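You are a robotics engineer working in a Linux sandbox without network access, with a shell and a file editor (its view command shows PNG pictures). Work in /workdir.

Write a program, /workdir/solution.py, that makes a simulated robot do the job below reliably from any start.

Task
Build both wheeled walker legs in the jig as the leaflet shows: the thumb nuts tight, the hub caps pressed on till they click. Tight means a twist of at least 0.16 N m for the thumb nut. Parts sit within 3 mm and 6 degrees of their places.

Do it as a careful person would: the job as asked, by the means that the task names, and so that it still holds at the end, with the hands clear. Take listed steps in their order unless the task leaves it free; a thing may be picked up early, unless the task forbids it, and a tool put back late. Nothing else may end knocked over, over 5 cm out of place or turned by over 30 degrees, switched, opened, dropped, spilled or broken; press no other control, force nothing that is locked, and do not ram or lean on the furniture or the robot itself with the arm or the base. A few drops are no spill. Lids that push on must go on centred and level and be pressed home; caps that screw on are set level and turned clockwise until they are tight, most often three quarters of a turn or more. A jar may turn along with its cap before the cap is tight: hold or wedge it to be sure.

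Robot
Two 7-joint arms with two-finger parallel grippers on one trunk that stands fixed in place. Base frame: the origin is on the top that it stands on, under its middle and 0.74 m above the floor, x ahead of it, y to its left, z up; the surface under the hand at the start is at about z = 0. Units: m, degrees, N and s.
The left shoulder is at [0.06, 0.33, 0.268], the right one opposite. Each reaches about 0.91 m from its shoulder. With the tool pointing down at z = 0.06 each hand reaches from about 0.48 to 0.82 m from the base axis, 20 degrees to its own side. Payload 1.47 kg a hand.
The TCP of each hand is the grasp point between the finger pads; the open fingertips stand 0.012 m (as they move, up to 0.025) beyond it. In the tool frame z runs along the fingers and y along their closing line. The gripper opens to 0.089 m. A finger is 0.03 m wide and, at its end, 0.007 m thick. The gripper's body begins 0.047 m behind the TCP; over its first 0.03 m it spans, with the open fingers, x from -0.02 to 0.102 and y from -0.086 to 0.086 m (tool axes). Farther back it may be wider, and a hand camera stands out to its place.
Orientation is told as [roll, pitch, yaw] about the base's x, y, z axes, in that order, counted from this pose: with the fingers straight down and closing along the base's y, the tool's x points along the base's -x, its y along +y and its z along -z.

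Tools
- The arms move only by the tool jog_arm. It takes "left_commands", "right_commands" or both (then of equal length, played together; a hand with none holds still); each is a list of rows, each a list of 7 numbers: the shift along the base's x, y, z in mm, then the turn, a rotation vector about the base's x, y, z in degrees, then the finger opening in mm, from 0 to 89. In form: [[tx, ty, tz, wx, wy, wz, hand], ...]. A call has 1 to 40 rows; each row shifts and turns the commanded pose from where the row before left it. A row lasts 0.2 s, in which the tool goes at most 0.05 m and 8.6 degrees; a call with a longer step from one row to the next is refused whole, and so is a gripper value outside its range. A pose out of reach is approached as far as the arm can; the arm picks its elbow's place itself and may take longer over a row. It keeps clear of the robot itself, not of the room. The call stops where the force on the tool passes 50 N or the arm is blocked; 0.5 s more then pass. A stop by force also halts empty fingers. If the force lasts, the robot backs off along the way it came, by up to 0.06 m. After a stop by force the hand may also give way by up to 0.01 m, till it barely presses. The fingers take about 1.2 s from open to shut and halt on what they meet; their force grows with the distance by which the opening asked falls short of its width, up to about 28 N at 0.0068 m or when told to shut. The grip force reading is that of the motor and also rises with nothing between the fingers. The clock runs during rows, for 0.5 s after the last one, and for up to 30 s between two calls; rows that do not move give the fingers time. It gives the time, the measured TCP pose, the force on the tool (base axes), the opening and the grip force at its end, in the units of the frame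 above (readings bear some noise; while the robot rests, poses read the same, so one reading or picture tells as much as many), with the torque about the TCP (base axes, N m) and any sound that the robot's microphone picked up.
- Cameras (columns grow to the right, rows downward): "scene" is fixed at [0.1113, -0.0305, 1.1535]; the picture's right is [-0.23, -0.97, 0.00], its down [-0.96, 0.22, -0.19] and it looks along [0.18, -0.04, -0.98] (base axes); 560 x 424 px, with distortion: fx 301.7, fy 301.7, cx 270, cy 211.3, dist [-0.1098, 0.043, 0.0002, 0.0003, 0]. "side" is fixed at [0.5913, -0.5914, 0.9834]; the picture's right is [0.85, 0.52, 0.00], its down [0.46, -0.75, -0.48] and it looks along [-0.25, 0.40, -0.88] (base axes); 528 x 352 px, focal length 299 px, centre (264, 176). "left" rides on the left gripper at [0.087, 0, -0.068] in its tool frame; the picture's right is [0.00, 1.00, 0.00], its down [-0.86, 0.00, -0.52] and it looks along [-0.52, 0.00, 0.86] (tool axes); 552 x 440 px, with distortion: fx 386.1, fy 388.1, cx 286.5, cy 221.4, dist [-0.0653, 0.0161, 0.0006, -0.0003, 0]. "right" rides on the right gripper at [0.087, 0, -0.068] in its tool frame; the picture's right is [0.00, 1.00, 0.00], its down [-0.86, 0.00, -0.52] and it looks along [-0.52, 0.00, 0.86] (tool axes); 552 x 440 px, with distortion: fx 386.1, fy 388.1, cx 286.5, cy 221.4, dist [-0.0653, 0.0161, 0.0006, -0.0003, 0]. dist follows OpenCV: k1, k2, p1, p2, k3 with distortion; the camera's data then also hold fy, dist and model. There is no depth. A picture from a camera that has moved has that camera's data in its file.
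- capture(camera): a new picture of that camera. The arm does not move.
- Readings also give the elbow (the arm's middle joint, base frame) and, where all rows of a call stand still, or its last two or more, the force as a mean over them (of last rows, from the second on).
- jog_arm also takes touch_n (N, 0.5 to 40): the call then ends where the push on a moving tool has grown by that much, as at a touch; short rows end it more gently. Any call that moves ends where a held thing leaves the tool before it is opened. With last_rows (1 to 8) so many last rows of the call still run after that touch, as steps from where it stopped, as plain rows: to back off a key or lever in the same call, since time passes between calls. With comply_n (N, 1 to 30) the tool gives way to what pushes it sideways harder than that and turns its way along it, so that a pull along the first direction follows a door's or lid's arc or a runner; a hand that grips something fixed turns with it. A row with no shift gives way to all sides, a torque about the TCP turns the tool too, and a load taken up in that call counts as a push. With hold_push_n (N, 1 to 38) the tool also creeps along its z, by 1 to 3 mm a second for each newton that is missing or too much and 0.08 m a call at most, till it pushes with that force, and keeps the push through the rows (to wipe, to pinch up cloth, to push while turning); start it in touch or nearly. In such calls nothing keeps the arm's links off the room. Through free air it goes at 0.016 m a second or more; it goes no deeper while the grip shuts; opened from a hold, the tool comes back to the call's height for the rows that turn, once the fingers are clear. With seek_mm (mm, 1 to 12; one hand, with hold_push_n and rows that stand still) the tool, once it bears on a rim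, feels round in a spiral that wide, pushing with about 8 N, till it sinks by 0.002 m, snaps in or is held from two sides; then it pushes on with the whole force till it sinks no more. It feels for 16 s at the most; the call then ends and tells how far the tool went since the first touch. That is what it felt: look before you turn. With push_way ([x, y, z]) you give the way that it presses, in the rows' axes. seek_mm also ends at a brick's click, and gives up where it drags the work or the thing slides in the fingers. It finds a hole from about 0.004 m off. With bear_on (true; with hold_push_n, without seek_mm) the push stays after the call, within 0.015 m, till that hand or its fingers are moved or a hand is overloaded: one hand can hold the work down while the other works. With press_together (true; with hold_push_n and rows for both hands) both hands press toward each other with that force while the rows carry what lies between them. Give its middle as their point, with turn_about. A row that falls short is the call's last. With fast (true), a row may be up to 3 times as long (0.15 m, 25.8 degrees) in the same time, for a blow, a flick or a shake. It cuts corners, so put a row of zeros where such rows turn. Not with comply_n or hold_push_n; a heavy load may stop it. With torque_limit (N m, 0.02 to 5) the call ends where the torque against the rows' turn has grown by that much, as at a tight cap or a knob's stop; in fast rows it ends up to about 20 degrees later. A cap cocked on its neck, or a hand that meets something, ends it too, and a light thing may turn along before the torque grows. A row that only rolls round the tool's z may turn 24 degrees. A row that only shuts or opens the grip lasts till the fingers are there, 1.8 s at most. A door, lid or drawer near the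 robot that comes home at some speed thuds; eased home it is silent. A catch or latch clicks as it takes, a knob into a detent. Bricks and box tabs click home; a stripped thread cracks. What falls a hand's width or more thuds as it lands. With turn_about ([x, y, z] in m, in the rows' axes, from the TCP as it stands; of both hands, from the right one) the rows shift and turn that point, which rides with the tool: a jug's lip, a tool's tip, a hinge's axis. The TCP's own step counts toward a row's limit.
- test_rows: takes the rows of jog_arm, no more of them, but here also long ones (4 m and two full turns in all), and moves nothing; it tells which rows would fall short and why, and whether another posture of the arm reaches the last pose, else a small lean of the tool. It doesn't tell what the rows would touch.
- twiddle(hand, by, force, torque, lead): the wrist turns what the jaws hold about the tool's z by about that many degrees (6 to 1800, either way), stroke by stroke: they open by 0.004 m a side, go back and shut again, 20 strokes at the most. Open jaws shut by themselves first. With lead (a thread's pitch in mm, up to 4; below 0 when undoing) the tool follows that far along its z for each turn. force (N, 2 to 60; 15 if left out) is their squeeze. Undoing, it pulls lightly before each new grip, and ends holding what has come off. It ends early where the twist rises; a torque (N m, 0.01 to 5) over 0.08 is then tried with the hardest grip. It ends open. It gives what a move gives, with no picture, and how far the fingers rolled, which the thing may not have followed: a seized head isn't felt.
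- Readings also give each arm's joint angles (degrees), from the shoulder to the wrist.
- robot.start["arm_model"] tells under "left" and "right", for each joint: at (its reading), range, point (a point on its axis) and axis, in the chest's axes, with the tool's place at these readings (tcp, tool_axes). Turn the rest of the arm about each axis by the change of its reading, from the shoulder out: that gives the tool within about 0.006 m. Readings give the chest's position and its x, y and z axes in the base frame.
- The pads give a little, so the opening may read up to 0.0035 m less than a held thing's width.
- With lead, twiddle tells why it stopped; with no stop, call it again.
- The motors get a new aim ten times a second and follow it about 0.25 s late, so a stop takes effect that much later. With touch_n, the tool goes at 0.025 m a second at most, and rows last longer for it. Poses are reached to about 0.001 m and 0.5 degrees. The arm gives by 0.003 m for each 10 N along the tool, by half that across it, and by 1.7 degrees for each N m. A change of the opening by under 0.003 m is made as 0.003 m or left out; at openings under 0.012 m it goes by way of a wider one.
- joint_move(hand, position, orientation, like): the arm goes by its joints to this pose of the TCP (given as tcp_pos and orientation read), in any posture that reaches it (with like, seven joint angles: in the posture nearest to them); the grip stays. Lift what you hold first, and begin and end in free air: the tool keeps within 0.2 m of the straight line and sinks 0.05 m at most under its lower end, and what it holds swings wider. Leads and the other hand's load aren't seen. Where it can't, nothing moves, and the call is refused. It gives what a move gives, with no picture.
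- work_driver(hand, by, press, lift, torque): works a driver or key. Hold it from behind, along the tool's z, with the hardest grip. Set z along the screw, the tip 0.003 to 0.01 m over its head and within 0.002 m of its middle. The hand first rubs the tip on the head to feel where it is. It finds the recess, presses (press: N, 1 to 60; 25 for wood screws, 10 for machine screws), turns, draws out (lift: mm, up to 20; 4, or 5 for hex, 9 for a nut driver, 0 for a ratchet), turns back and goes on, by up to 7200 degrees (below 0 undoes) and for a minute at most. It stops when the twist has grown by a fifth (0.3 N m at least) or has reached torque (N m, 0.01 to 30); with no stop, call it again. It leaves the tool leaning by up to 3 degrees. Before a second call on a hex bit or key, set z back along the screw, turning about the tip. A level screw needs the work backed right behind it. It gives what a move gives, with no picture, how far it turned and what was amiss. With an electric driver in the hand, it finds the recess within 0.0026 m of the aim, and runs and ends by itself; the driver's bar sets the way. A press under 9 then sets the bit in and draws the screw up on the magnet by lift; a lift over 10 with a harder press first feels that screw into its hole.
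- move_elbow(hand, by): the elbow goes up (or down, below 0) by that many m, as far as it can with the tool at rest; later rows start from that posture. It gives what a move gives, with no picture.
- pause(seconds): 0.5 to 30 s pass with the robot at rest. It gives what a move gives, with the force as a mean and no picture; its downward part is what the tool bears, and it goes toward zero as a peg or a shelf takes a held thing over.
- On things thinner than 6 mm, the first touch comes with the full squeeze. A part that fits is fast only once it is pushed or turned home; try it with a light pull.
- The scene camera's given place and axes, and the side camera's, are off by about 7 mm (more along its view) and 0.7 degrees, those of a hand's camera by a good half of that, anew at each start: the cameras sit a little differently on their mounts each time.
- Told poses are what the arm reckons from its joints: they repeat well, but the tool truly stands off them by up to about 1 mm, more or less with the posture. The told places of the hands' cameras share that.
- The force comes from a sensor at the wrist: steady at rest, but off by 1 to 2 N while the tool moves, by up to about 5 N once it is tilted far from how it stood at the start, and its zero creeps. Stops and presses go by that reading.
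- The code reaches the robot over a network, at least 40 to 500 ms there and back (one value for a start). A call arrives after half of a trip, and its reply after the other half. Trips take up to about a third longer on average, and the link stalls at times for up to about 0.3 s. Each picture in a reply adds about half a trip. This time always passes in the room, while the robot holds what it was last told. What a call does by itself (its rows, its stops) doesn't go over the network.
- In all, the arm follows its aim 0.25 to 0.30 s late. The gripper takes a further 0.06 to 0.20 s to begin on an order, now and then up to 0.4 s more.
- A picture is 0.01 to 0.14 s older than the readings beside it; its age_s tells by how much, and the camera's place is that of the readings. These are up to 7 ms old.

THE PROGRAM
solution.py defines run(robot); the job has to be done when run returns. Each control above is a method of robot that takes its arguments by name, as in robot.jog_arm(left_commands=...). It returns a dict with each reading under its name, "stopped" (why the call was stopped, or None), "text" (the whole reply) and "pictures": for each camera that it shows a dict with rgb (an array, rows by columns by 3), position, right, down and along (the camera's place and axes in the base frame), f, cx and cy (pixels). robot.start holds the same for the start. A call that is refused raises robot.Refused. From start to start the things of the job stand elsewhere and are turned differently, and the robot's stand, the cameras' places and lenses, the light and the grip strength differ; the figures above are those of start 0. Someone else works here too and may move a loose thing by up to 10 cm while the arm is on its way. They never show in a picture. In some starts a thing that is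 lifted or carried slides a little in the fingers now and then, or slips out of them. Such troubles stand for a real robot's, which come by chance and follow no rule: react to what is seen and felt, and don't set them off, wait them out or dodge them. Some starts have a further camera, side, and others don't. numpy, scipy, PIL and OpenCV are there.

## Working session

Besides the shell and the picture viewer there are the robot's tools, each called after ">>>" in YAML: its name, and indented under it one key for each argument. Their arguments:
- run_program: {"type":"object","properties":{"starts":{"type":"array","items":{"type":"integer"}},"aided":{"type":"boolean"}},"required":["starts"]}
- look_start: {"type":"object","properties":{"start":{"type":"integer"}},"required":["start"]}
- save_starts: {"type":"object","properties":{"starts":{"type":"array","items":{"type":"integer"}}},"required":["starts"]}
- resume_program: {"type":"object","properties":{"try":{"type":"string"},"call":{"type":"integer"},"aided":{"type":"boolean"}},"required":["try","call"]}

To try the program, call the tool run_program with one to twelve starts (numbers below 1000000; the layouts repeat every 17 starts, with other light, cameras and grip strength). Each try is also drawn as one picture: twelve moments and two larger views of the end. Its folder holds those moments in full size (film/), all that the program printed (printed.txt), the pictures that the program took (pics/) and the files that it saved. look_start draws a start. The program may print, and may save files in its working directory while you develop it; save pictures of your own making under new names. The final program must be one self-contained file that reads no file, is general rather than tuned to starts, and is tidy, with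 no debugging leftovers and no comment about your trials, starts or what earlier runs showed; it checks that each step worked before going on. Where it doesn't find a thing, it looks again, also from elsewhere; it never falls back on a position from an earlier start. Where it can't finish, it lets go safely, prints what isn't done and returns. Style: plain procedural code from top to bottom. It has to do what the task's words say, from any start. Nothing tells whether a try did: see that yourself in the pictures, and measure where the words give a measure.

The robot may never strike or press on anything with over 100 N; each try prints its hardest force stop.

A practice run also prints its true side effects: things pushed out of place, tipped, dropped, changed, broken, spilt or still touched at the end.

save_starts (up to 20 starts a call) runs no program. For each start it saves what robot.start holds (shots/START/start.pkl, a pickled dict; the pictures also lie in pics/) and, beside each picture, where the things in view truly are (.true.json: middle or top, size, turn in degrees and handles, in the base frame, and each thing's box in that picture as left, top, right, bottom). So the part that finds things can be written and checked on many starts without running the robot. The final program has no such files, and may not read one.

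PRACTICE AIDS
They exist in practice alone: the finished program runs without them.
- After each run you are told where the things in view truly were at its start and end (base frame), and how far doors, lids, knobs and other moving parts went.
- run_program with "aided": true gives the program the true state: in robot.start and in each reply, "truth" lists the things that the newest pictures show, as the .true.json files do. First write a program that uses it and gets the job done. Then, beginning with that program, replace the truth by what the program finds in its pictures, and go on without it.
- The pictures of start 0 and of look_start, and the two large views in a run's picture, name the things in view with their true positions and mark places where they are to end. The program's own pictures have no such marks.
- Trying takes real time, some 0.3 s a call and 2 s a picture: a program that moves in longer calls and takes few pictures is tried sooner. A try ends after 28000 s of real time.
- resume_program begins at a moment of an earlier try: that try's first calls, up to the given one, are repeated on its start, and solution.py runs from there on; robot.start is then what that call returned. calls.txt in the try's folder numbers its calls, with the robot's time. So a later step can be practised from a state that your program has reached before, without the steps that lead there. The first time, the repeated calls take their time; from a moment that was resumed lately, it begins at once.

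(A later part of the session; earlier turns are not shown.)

```bash
cd /workdir; ls src dev; wc -l src/*
```

```text
dev:
cal005.npy
cal005b.npy
e1.py
e2.py
e3.py
ed.py
entry.py
evalrep.py
evalvis.py
evalvis_a.pkl
evalvis_b.pkl
evalvis_c.pkl
fake.py
geo.py
hull.pkl
kin.py
lib0.py
mont.py
names.py
offline.py
show.py
strip.py
t1.py
t10.py
t11.py
t12.py
t13.py
t14.py
t15.py
t16.py
t17.py
t18.py
t19.py
t2.py
t20.py
t21.py
t22.py
t23.py
t24.py
t25.py
t26.py
t27.py
t28.py
t29.py
t3.py
t30.py
t31.py
t32.py
t33.py
t34.py
t35.py
t36.py
t37.py
t4.py
t5.py
t6.py
t6b.py
t7.py
t8.py
t9.py
t_axle.py
vis0.py

src:
a_head.py
b_arm.py
c_vision.py
d_find.py
e_job.py
x_exp.py
x_test.py
z_dev.py
  101 src/a_head.py
  455 src/b_arm.py
  210 src/c_vision.py
  348 src/d_find.py
  641 src/e_job.py
   22 src/x_exp.py
   34 src/x_test.py
   92 src/z_dev.py
 1903 total
```

```bash
cd /workdir; cat src/e_job.py
```

```text
# ---------------------------------------------------------------- taking a part

SPARE = 0.013
STRADDLE = 0.013
TIGHT = 0.19
ROLLING = {"nut": 180, "bearing": 60}
STARTED = {"spacer": 0.004, "bearing": 0.004, "wheel": 0.008, "nut": 0.0015, "cap": 0.008}
TILTS = (20, 30, 40, 50)


def others(thing):
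    return [other for other in world.things if other is not thing]


def roomy(poses, opening, things, least=0.0015):
    """The poses at which the hand and its camera's view are clear of the things, with a penalty where only just."""
    if not poses:
        return []
    balls = np.vstack([gripper_balls(opening), chain(CAMERA_AT, (0.025, 0, -0.005), 0.008)])
    gaps = table_gap(np.array([balls[:, :3] @ R.T + p for p, R, _ in poses]), balls[:, 3], footprints(things))
    return [(p, R, penalty + 4 * max(1 - gap / 0.014, 0) ** 2) for (p, R, penalty), gap in zip(poses, gaps)
            if gap > least]


def grasp_poses(thing, tilts):
    """Tool poses to take a thing with: a leg across its tube with the camera away from the axle, others any way."""
    part = PARTS[thing.kind]
    if thing.kind == "leg":
        ways = [(on_thing(thing, (x, 0, 0)), thing.yaw + 180, tilt, 60 * abs(x + 0.01) + tilt / 10)
                for x in np.arange(-0.06, 0.045, 0.01) for tilt in tilts]
    else:
        ways = [(thing.p, yaw, tilt, tilt / 10) for yaw in range(0, 360, 10) for tilt in tilts]
    poses = []
    for foot, yaw, tilt, penalty in ways:
        R = tool_axes(yaw, tilt)
        tips = foot + UP * (part.hold + 0.007 * np.sin(np.radians(tilt))) + R[:, 0] * 0.008 * (tilt > 0)
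        poses.append((tips - R[:, 2] * tip_depth(part.width), R, penalty))
    return poses


def grip_on(thing, hand, p, R):
    """Where a thing lies in the tool frame when it is taken at a pose."""
    return SimpleNamespace(hand=hand, thing=thing, at=R.T @ (thing.p - p), axes=R.T @ spin(thing.yaw))


def plan_holding(grip, opening, poses, **options):
    """The best posture for one of the poses, as if the hand had this grip."""
    kept = world.opening, world.grip
    world.opening, world.grip = {**world.opening, grip.hand: opening}, grip
    plan = choose_posture(grip.hand, poses, top=HOVER, **options) if poses else None
    world.opening, world.grip = kept
    return plan


def plan_grasp(thing, among, hand, tilts=(0,)):
    """The best posture for a hand to take a thing from among others, with the fingers closer in where it is tight."""
    if apart(thing.p, SHOULDER[hand]) < 0.72:
        for spare in (SPARE, 0.008, 0.0045):
            opening = PARTS[thing.kind].width + spare
            poses = roomy(grasp_poses(thing, tilts), opening, among)
            plan = poses and plan_holding(grip_on(thing, hand, *poses[len(poses) // 2][:2]), opening, poses)
            if plan:
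                plan.thing, plan.opening, plan.cost = thing, opening, plan.cost + 400 * (SPARE - spare)
                return plan
    return None


def within_reach(thing, among, hands=HANDS):
    return any(plan_grasp(thing, among, hand) for hand in sorted(hands, key=lambda h: apart(thing.p, SHOULDER[h])))


def carrying(grip, foot, yaw):
    """The tool's pose with the held part standing upright at a place."""
    R = spin(yaw) @ grip.axes.T
    return foot - R @ grip.at, R


def foot_of(grip):
    return tcp(grip.hand) + axes_of(grip.hand) @ grip.at


def fit_held(view, grip):
    """The grip with the part where the picture shows it between the fingers.

    Only a leg is long enough to show in one picture how deep and how level it is held.
    """
    def scene(x):
        at, axes = grip.at + x[:3], turn([0, x[3], x[4]]) @ grip.axes
        return [(view, (corners @ axes.T + at) @ view.tool_R.T + view.tool_p, tint)
                for corners, tint in LOOKS[grip.thing.kind]]

    spread = (0.004, 0.002, 0.004, 0.05, 0.01) if grip.thing.kind == "leg" else (0.004, 0.0005, 1e-6, 1e-6, 1e-6)
    x, seen, found = fit(scene, np.zeros(5), spread, (16, 10, 6, 3, 2, 2))
    return SimpleNamespace(**{**vars(grip), "at": grip.at + x[:3], "axes": turn([0, x[3], 0]) @ grip.axes,
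                              "match": seen @ found / max(seen.sum(), 1e-6)})


def squeeze(hand, kind):
    set_fingers(hand, PARTS[kind].width - 0.008)


def let_go(hand, kind):
    world.grip = None
    set_fingers(hand, PARTS[kind].width + SPARE)


def descend(hand, p, R, step, force):
    """Goes down to a pose and corrects the way on it; tells whether it got there without meeting anything."""
    for share in (0.4, 1.0):
        if glide(hand, at_height(p, tcp(hand)[2] + share * (p[2] - tcp(hand)[2])), R, step=step, touch_n=force):
            return False
    return np.linalg.norm(tcp(hand) - p) < 0.0025


def take(plan):
    """Goes to a thing, looks at it closely and lifts it; tells whether it did, or has to plan anew."""
    hand, R, kind, part = plan.hand, plan.R, plan.thing.kind, PARTS[plan.thing.kind]
    grip, expected = grip_on(plan.thing, hand, plan.p, R), new_thing(kind, plan.thing.p, plan.thing.yaw)
    set_fingers(hand, 0.089)
    if not travel(plan):
        log("no way")
        return False
    high = look(hand)
    notice(high)
    thing = grip.thing = min(loose(kind), key=lambda other: apart(other.p, expected.p), default=None)
    if thing is None or apart(thing.p, expected.p) > 0.006 or abs(wrap(thing.yaw - expected.yaw)) > 4:
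        log("moved", thing and vars(thing))
        return False
    p, R = carrying(grip, thing.p, thing.yaw)
    world.opening[hand] = plan.opening
    if (not roomy([(p, R, 0)], plan.opening, others(thing), least=-0.0005)
            or glide(hand, p + UP * (part.height + 0.010), R, step=0.005, touch_n=8)):
        log("no room")
        return False
    low = look(hand, close=True)
    near = refine([low], thing, reaches=(14, 8, 4, 2.5, 2))
    both = refine([high, low], near, rise_spread=0.0005)
    log(kind, hand, "high", mm(thing.p), round(thing.yaw, 2), "low", mm(near.p - thing.p), f"m{near.match:.2f} s{near.seen:.2f}", "both", mm(both.p - thing.p), f"m{both.match:.2f}", true_of(thing))
    if not still_there(low, near):
        forget(thing)
        return False
    if apart(near.p, thing.p) > 0.003:
        thing.p, thing.yaw = near.p, near.yaw
        return False
    p, R = carrying(grip, both.p, both.yaw)
    if not descend(hand, p, R, 0.003, 4):
        log("blocked", mm(tcp(hand) - p))
        world.barred[hand].append(plan.joints)
        return False
    squeeze(hand, kind)
    if not holds(hand, kind):
        log("bad width", width_of(hand))
        let_go(hand, kind)
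        return False
    view = look(hand, close=True)
    grip.at = view.tool_R.T @ (both.p - view.tool_p) * [1, 0, 1]
    grip.first = fit_held(view, grip)
    log("gripped", width_of(hand), world.now[hand + "_finger_force"], "at", mm(grip.at), "seen", mm(grip.first.at - grip.at), round(grip.first.match, 2))
    if grip.first.match < 0.3:
        let_go(hand, kind)
        return False
    grip.at += (grip.first.at - grip.at) * [0.5, 0.5, 0]
    world.things.remove(thing)
    world.grip = grip
    rises = [0.002, 0.004, 0.006, 0.010]
    rest = max(HOVER - tcp(hand)[2] - sum(rises), 0.001)
    jog(hand, [(UP * step, STILL) for step in rises + [rest / 6] * 6])
    return True


def has_slid(view, grip):
    """Whether the held part is no longer where it was when it was gripped."""
    now = fit_held(view, grip)
    log("   held", mm(now.at - grip.first.at), round(now.match, 2))
    return now.match < 0.3 or np.linalg.norm(now.at - grip.first.at) > 0.001


def plan_carry(grip, places, among, **options):
    """The best posture to set the held part down in, at one of the places (foot, yaw, penalty)."""
    opening = PARTS[grip.thing.kind].width + SPARE
    poses = roomy([(*carrying(grip, foot, yaw), penalty) for foot, yaw, penalty in places], opening, among)
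    plan = plan_holding(grip, opening, poses, **options)
    if plan:
        plan.foot, plan.yaw = plan.p + plan.R @ grip.at, np.degrees(np.arctan2(*(plan.R @ grip.axes)[1::-1, 0]))
    return plan


def plan_fitting(grip, pocket, seat):
    """The best posture to bring the held part to its seat in."""
    kind = grip.thing.kind
    if kind == "leg":
        return plan_carry(grip, [(on_thing(world.jig, (0, pocket, seat)), world.jig.yaw, 0)], others(grip.thing))
    beside = [other for other in others(grip.thing) if other not in world.stacks[pocket][1:]]
    for backing, penalty in ((0.062, 0), (0.028, 6)):
        places = [(at_height(axle_of(pocket), seat), yaw, penalty) for yaw in range(0, 360, 10)]
        plan = plan_carry(grip, places, beside, rolling=ROLLING.get(kind, 0), backing=backing)
        if plan:
            return plan
    return None


# ---------------------------------------------------------------- making room

def axle_of(pocket):
    stack = world.stacks[pocket]
    return on_thing(stack[0], (AXLE_X, 0, 0)) if stack else on_thing(world.jig, (AXLE_X, pocket, 0))


def wheels_to_come():
    return [new_thing("wheel", at_height(axle_of(pocket), dict(STEPS)["wheel"])) for pocket in world.stacks]


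def free_round(thing, among):
    """The gap between a thing and other things as seen from above; none if it is not well on the table."""
    balls = part_balls(thing.kind)
    centres = on_thing(thing, balls[:, :3]) * [1, 1, 0]
    return table_gap(centres[None], balls[:, 3], footprints(among))[0] * on_table(centres, 0.055).all()


def put_aside(grip, hands=HANDS):
    """Sets the held part down on a free place of the table from which one of these hands can take it from above."""
    hand, kind = grip.hand, grip.thing.kind
    grid = np.dstack([*np.mgrid[-0.3:0.31:0.03, -0.51:0.52:0.03], np.zeros((21, 35))]).reshape(-1, 3) + world.jig.p
    grid = grid[on_table(grid, 0.055) & (grid[:, 0] > 0.16)]
    for _ in range(10):
        among, places = world.things + wheels_to_come(), []
        for p in grid:
            penalty = 4 * apart(p, tcp(hand)) + 16 * sum((apart(p, SHOULDER[h]) - 0.45) ** 2 for h in {hand, *hands})
            for yaws in np.arange(0, 360, 20).reshape(18 if kind == "leg" else 1, -1):
                gap = free_round(new_thing(kind, p, yaws[0]), among)
                places += [(p, yaw, penalty + 4 * max(1 - gap / 0.07, 0)) for yaw in yaws if gap > 0.02]
        plan = plan_carry(grip, sorted(places, key=lambda place: place[2])[:450], among)
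        if plan is None:
            break
        thing = new_thing(kind, at_height(plan.foot, 0), plan.yaw)
        grid = grid[np.linalg.norm(grid - thing.p, axis=1) > 0.05]
        if not within_reach(thing, among, hands) or not travel(plan):
            continue
        notice(look(hand), but=kind)
        if free_round(thing, world.things) < 0.015:
            continue
        if lower(hand, plan.p[2] + 0.02, 0.005, 4):
            lower(hand, plan.p[2] - 0.012, 0.001, 3)
        log("put aside", kind, mm(thing.p), "foot", mm(foot_of(grip)))
        if foot_of(grip)[2] < 0.03:
            let_go(hand, kind)
            world.things.append(thing)
            return rise(hand)
    raise Stuck(f"there is no free place to set a {kind} down")


def shaded(thing, wheel):
    """Whether a thing could no longer be taken once a wheel hangs on its axle."""
    if apart(thing.p, wheel.p) > 0.2:
        return False
    among = [other for other in others(thing) if other.built or other.kind != "wheel"]
    return (apart(thing.p, wheel.p) < PARTS["wheel"].radius + PARTS[thing.kind].radius + 0.016
            or not within_reach(thing, among + [wheel]))


# ---------------------------------------------------------------- putting a part in its place

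def clicked():
    return "snap" in world.heard or "click" in world.heard


def press(hand, p, R, least, most):
    """Pushes straight down until the tool is at a pose and pushes with least, or it clicks, or the push reaches most.

    The loaded arm gives way sideways, which each step takes out. It ends unloaded and tells how far above the pose.
    """
    zero, aim, twisted, sank = force_on(hand), tcp(hand), STILL, 0.0
    for _ in range(32):
        here, push = tcp(hand), force_on(hand) - zero
        above = here[2] - p[2]
        log("   press", mm(here - p), np.round(push, 1), np.round(twist_to(hand, R), 1), width_of(hand))
        if push[2] > most or above < -0.004 or (above < 0.0008 and push[2] >= least) or clicked():
            break
        shift, twist = 0.8 * (p - here + 0.00015 * push), 0.6 * twist_to(hand, R)
        shift[2] = -0.002 - min(0.0001 * max(push[2], 0) + min(sank, max(above, 0)), 0.0003 * (most - push[2]))
        if move_by(hand, shift, twist, 0.002):
            return above
        aim, twisted, sank = aim + shift, twisted + twist, max(here[2] - tcp(hand)[2], 0)
    if push[2] > 3:
        move_by(hand, here - aim, -twisted, 0.003)
    return above


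def roll_room(hand, way, most, p):
    """How far the tool can roll at a place close by, clockwise for way 1 and anticlockwise for way -1."""
    path = list(solve_joints(hand, p, axes_of(hand), joints_of(hand))[0])
    for angle in range(10, most + 1, 10):
        q, found = solve_joints(hand, p, spin(-way * angle) @ axes_of(hand), path[-1], 6)
        if not found[0]:
            break
        path.append(q[0])
    gap, slack = arm_gap(hand, path, [joints_of(OTHER[hand])]), slack_of(np.array(path), 6)
    free = (gap > min(gap[0] - 0.001, 0.008)) & (slack > min(slack[0] - 1, 5))
    return 10 * (int(np.cumprod(free).sum()) - 1)


def wring_down(hand, p):
    """Works a tight part down its axle to a height by twisting it to and fro in a hard grip, under a light push."""
    world.opening[hand] = 0.0
    for _ in range(12):
        here = tcp(hand)
        if here[2] < p[2]:
            break
        ahead, back = (min(roll_room(hand, way, 50, at_height(here, p[2])), 45) for way in (1, -1))
        swings = (rolls(-ahead - back) + rolls(ahead + back)) * (1 if here[2] < p[2] + 0.010 else 2)
        jog(hand, [((p - here) * [0.5, 0.5, 0], STILL)] + rolls(ahead) + swings + rolls(-ahead), hold_push_n=9)
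        log("   wrung", mm(tcp(hand) - p), force_on(hand), world.now[hand + "_wrist_torque"], width_of(hand))
        if here[2] - tcp(hand)[2] < 0.001:
            break


def press_home(hand, thing, R):
    """Presses a part down with the fingertips, which straddle the axle; tells how far above its seat it ends."""
    part, opening = PARTS[thing.kind], 0.0 if thing.kind == "cap" else STRADDLE
    p = thing.p + UP * (part.height + tip_depth(opening))
    glide(hand, at_height(tcp(hand), p[2] + 0.036), R)
    set_fingers(hand, opening)
    if width_of(hand) > opening + 0.004:
        let_go(hand, thing.kind)
        return 0.036
    glide(hand, p + UP * 0.032, R, step=0.003)
    lower(hand, p[2] - 0.004, 0.002, 3)
    return press(hand, p, R, 42 if thing.kind == "cap" else 12, 42)


def in_place(hand, thing):
    """Lifts the hand off a part and sees whether that sits where it should, if need be from other sides."""
    glide(hand, at_height(tcp(hand), AXLE_TOP + 0.055))
    world.opening[hand] = 0.089
    glide(hand, at_height(tcp(hand), HOVER))
    for way, most in ((1, 0), (1, 60), (-1, 120)):
        if most:
            jog(hand, rolls(way * roll_room(hand, way, most, tcp(hand))))
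        seen = refine([look(hand, close=True)], thing, LOOKS[thing.kind][:None if thing.kind == "leg" else 1])
        log(thing.kind, "in place?", mm(seen.p - thing.p), round(seen.yaw - thing.yaw, 2), f"m{seen.match:.2f} s{seen.seen:.2f}", true_of(thing))
        if seen.match > 0.45 and apart(seen.p, thing.p) < 0.003 and abs(seen.yaw - thing.yaw) < 2:
            if thing.kind == "leg":
                thing.p, thing.yaw = seen.p, seen.yaw
            return True
    raise Dropped


def lay_leg(grip, pocket, seat):
    """Lays the held leg between the blocks of a pocket, whose lead-ins centre it; tells whether it lies there."""
    hand, leg, yaw = grip.hand, grip.thing, world.jig.yaw
    foot = on_thing(world.jig, (0, pocket, seat))
    for _ in range(4):
        glide(hand, *carrying(grip, foot + UP * 0.05, yaw))
        now = fit_held(look(hand, close=True), grip)
        log("   held", mm(now.at - grip.at), round(now.match, 2), np.round(Rotation.from_matrix(now.axes @ grip.axes.T).as_rotvec(degrees=True), 2))
        if now.match < 0.6:
            break
        grip.at, grip.axes = now.at * [1, 0, 1], now.axes
        for over in (0.028, 0.018):
            glide(hand, *carrying(grip, foot + UP * over, yaw), step=0.008)
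        lower(hand, tcp(hand)[2] - 0.021, 0.001, 4)
        log("leg down", mm(foot_of(grip) - foot), force_on(hand), world.now[hand + "_wrist_torque"], world.now[hand + "_orientation"])
        if foot_of(grip)[2] < seat + 0.0125:
            let_go(hand, "leg")
            leg.p, leg.yaw = foot, yaw
            now = fit_held(look(hand, close=True), grip_on(leg, hand, tcp(hand), axes_of(hand)))
            higher_end = foot_of(now)[2] + 0.135 * abs(axes_of(hand)[2] @ now.axes[:, 0])
            log("   released", mm(foot_of(now) - foot), mm(higher_end - seat), round(now.match, 2), true_of(new_thing("leg", foot)))
            if now.match > 0.6 and higher_end < seat + 0.005:
                return in_place(hand, leg)
            squeeze(hand, "leg")
            world.grip = grip
    return put_aside(grip)


def find_axle(views, pocket):
    """The foot of the leg under an axle, from what shows of the axle and of the last part on it."""
    leg, top = world.stacks[pocket][0], world.stacks[pocket][-1]
    lift = UP * (top.p[2] - leg.p[2])
    shapes = [(corners + lift, tint) for corners, tint in LOOKS[top.kind][:1] if top is not leg]
    if top.kind == "nut":
        shapes += [(corners + lift, tint) for corners, tint in LOOKS["nut"][1:]]
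    else:
        shaft = lathe((0.004, lift[2] + PARTS[top.kind].height), (0.004, AXLE_TOP - 0.0015), (0.0029, AXLE_TOP))
        shapes += [(shaft, None), (circle(0.0029, AXLE_TOP), None)]
    return refine(views, new_thing("axle", axle_of(pocket)), shapes, reaches=(6, 3, 2, 2), rise_spread=0.0005)


def over_axle(grip, pocket, seat):
    """Brings the held part just over an axle's tip and gives the tool's pose with it seated.

    Gives None where the part has slid in the fingers or the axle does not show.
    """
    hand, kind = grip.hand, grip.thing.kind
    top = axle_of(pocket) + UP * AXLE_TOP
    p, R = carrying(grip, top + UP * 0.022, grip.yaw)
    views = []
    for back in (grip.backing, 0.0)[:1 if kind in ("wheel", "cap") else 2]:
        glide(hand, p - R[:, 0] * back, R)
        views.append(look(hand, close=True))
    if has_slid(views[-1], grip):
        return None
    axle = find_axle(views, pocket)
    log("axle", mm(R.T @ (axle.p - axle_of(pocket))), f"m{axle.match:.2f} s{axle.seen:.2f}", mm(axle.p))
    if axle.match < 0.35 or apart(axle.p, top) > 0.005:
        return None
    for over in (0.016, 0.009, 0.005):
        p, R = carrying(grip, at_height(axle.p, top[2] + over), grip.yaw)
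        glide(hand, p, R, step=0.015 if over > 0.01 else 0.004)
    log("   approach", mm(tcp(hand) - p), np.round(twist_to(hand, R), 2))
    return carrying(grip, at_height(axle.p, seat), grip.yaw)


def twist_on(hand):
    return float(world.now[hand + "_wrist_torque"][2])


def wind_back(hand, p, most):
    """Opens the fingers from the nut and rolls back, to stand upright at p."""
    upright = np.degrees(np.cross(axes_of(hand)[:, 2], -UP))
    jog(hand, [(STILL, STILL, PARTS["nut"].width + 0.009)] + [((p - tcp(hand)) / 3, upright / 3)] * 3
        + rolls(-roll_room(hand, -1, most, p)))


def tighten(hand, p):
    """Turns a snug nut on with the hardest grip until it is tight or the fingers slip; gives the greatest twist."""
    wind_back(hand, p, 110)
    zero, peak = twist_on(hand), 0.0
    set_fingers(hand, 0.0)
    for step in range(roll_room(hand, 1, 110, p) // 5 if holds(hand, "nut") else 0):
        jog(hand, [(STILL, -UP * 2.5)] * 2)
        twist = twist_on(hand) - zero
        peak = max(peak, twist)
        log("   tighten", f"twist {twist:.2f}", zero, mm(tcp(hand) - p), force_on(hand), width_of(hand), world.now[hand + "_finger_force"])
        if peak > TIGHT + 0.04 or (peak > TIGHT and twist < peak - 0.03) or (step > 3 and peak < 0.04):
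            break
    return peak


def screw_down(hand, p):
    """Turns the nut in the fingers down its thread stroke by stroke, gripping anew at p; tells whether it got tight."""
    world.grip, tries = None, 0
    for _ in range(60):
        ahead = roll_room(hand, 1, 320, p)
        snug = jog(hand, [(-UP * 0.0015, STILL)] + rolls(ahead), torque_limit=0.1)
        log("   stroke", ahead, bool(snug), mm(tcp(hand) - p), force_on(hand), world.now[hand + "_wrist_torque"], width_of(hand), joints_of(hand))
        while snug and tries < 6:
            twist, tries = tighten(hand, p), tries + 1
            if twist > TIGHT:
                return True
            snug = twist > 0.1
        wind_back(hand, p, 320)
        squeeze(hand, "nut")
        if tries == 6 or not holds(hand, "nut"):
            break
    return False


def enter(grip, pocket, seat):
    """Starts the held part on an axle's tip and gives the tool's pose with it seated, or None if it does not go on."""
    hand, kind, tip = grip.hand, grip.thing.kind, axle_of(pocket)[2] + AXLE_TOP
    for _ in range(4):
        seated = over_axle(grip, pocket, seat)
        if seated is None:
            break
        on_tip = seated[0] + UP * (tip - seat)
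        lower(hand, on_tip[2] - 0.010, 0.001, 3)
        log("entered", mm(foot_of(grip) - at_height(seated[0] + seated[1] @ grip.at, 0)), force_on(hand))
        if kind in ROLLING:
            wring_down(hand, on_tip - UP * STARTED[kind])
        if tcp(hand)[2] < on_tip[2] - STARTED[kind]:
            return seated
        glide(hand, tcp(hand) + UP * 0.022)
    return None


def thread(grip, pocket, seat):
    """Puts the held part on an axle and brings it home; tells whether it is there."""
    hand, thing, kind, under = grip.hand, grip.thing, grip.thing.kind, world.stacks[pocket][-1]
    world.heard = ""
    seated = enter(grip, pocket, seat)
    if seated is None:
        return put_aside(grip)
    p, R = seated
    thing.p = at_height(p + R @ grip.at, seat)
    if kind == "nut":
        tight = screw_down(hand, at_height(thing.p, p[2]))
        let_go(hand, kind)
        if in_place(hand, thing) and not tight:
            raise Stuck("a nut does not get tight")
        return True
    if kind == "bearing":
        wring_down(hand, p + UP * (max(under.p[2] + PARTS[under.kind].height - PARTS[kind].hold - seat, 0) + 0.002))
    else:
        if tcp(hand)[2] > p[2] + 0.012:
            glide(hand, p + UP * 0.008, R, step=0.004, touch_n=5)
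        lower(hand, p[2] - 0.002, 0.001, 4)
    home = kind in ("spacer", "wheel") and tcp(hand)[2] < p[2] + 0.0012
    log("let go", mm(tcp(hand) - p), force_on(hand))
    let_go(hand, kind)
    for _ in range(2):
        if not home:
            above = press_home(hand, thing, R)
            home = clicked() if kind == "cap" else abs(above) < 0.003
            log("pressed", mm(above), world.heard)
    if in_place(hand, thing) and not home:
        raise Stuck(f"a {kind} does not go home")
    return True


# ---------------------------------------------------------------- the job

def cheapest(plans):
    return min(filter(None, plans), key=lambda plan: plan.cost, default=None)


def next_plan(kind, seat, pocket):
    """Which thing to take next for a step; if it is only to be put aside, also the hands that are to fit it later."""
    if not loose(kind):
        survey([kind], [], near=world.lost_at.get(kind))
    if not loose(kind):
        raise Stuck(f"a {kind} cannot be found")
    if kind == "wheel":
        wheel = wheels_to_come()[list(world.stacks).index(pocket)]
        for thing in world.things:
            if not thing.built and thing.kind not in ("board", "wheel") and shaded(thing, wheel):
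                for tilts in ((0,), TILTS):
                    plan = cheapest(plan_grasp(thing, others(thing), hand, tilts) for hand in HANDS)
                    if plan:
                        return plan, HANDS
    sample = loose(kind)[0]
    pose = min(grasp_poses(sample, (0,)), key=lambda pose: pose[2])[:2]
    fitting = {hand: plan_fitting(grip_on(sample, hand, *pose), pocket, seat) for hand in HANDS}
    able = [hand for hand in HANDS if fitting[hand]]
    if not able:
        raise Stuck(f"neither hand can bring a {kind} to its place")
    for tilts in ((0,), TILTS):
        plans = list(filter(None, (plan_grasp(thing, others(thing), hand, tilts)
                                   for thing in loose(kind) for hand in HANDS)))
        for plan in plans:
            plan.cost += 8 * apart(plan.thing.p, axle_of(pocket))
            plan.cost += fitting[plan.hand].cost if plan.hand in able else 40
        if plans:
            plan = cheapest(plans)
            return plan, able if tilts == TILTS or plan.hand not in able else None
    raise Stuck(f"no {kind} is within reach")


def bring(grip, pocket, seat):
    """Carries the held part to the jig and fits it; tells whether it is in its place."""
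    for _ in range(3):
        plan = plan_fitting(grip, pocket, seat)
        if plan and travel(plan, ROLLING.get(grip.thing.kind, 0)):
            grip.yaw, grip.backing = plan.yaw, plan.backing
            return (lay_leg if grip.thing.kind == "leg" else thread)(grip, pocket, seat)
    return put_aside(grip)


def search_for(kind, hand):
    """Looks for a part that has got away from a hand."""
    world.lost_at[kind], lacking = at_height(tcp(hand), 0), missing(kind)
    let_go(hand, kind)
    rise(hand)
    set_fingers(hand, 0.089)
    view = look(hand)
    notice(view)
    survey([kind], [view], near=world.lost_at[kind], rounds=10)
    if missing(kind) >= lacking:
        raise Stuck(f"a {kind} has got away and cannot be found")


def start_afresh():
    world.barred, world.visited = {hand: [] for hand in HANDS}, {hand: [] for hand in HANDS}


def build_step(kind, seat, pocket):
    """Fits one part, and tries again where it was moved, slipped or did not go on."""
    start_afresh()
    for _ in range(14):
        plan, takers = next_plan(kind, seat, pocket)
        try:
            grip = take(plan) and world.grip
            if grip and (put_aside(grip, takers) if takers else bring(grip, pocket, seat)):
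                grip.thing.built = True
                world.stacks[pocket].append(grip.thing)
                world.things.append(grip.thing)
                return
        except Dropped:
            log("DROPPED", mm(tcp(plan.hand)))
            search_for(plan.thing.kind, plan.hand)
        rise(plan.hand)
    raise Stuck(f"a {kind} could not be fitted")


def get_ready():
    """Finds the jig, how the cameras sit on the hands, the leaflet and the parts."""
    start_afresh()
    first = {camera: make_view(picture, camera) for camera, picture in world.now["pictures"].items()}
    world.jig = find_jig(list(first.values()))
    world.leaflet = new_thing("leaflet", on_thing(world.jig, (0.17, 0, 0)))
    world.leaflet.half_width = 0.30
    views = tour("left") + tour("right")
    calibrate(views)
    views = [mounted(view, world.mount[view.camera]) for view in [first[hand] for hand in HANDS] + views]
    find_leaflet()
    for view in views:
        notice(view)
    survey(list(PARTS), views)


def clear_away():
    """Sets down what is still held and takes both hands clear."""
    if world.grip:
        hand, kind = world.grip.hand, world.grip.thing.kind
        try:
            put_aside(world.grip)
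        except (Stuck, Dropped, world.robot.Refused):
            world.grip = None
            lower(hand, 0.02, 0.004, 3)
            let_go(hand, kind)
    for hand in HANDS:
        rise(hand)
        set_fingers(hand, 0.089)


def run(robot):
    world.robot, world.now, world.heard, world.grip = robot, robot.start, "", None
    world.rng, world.things, world.lost_at = np.random.default_rng(0), [], {}
    world.stacks = {POCKET_Y: [], -POCKET_Y: []}
    world.opening, world.mount = dict.fromkeys(HANDS, 0.089), dict.fromkeys(HANDS, np.zeros(6))
    todo = [(kind, seat, pocket) for kind, seat in STEPS for pocket in world.stacks]
    try:
        get_ready()
        while todo:
            build_step(*todo[0])
            todo.pop(0)
        print("Both walker legs are built.")
    except (Stuck, robot.Refused) as why:
        rest = ", ".join(f"{'left' if pocket > 0 else 'right'} {kind}" for kind, _, pocket in todo)
        print(f"Not finished: {why}. Still to be fitted: {rest}.")
    clear_away()
```

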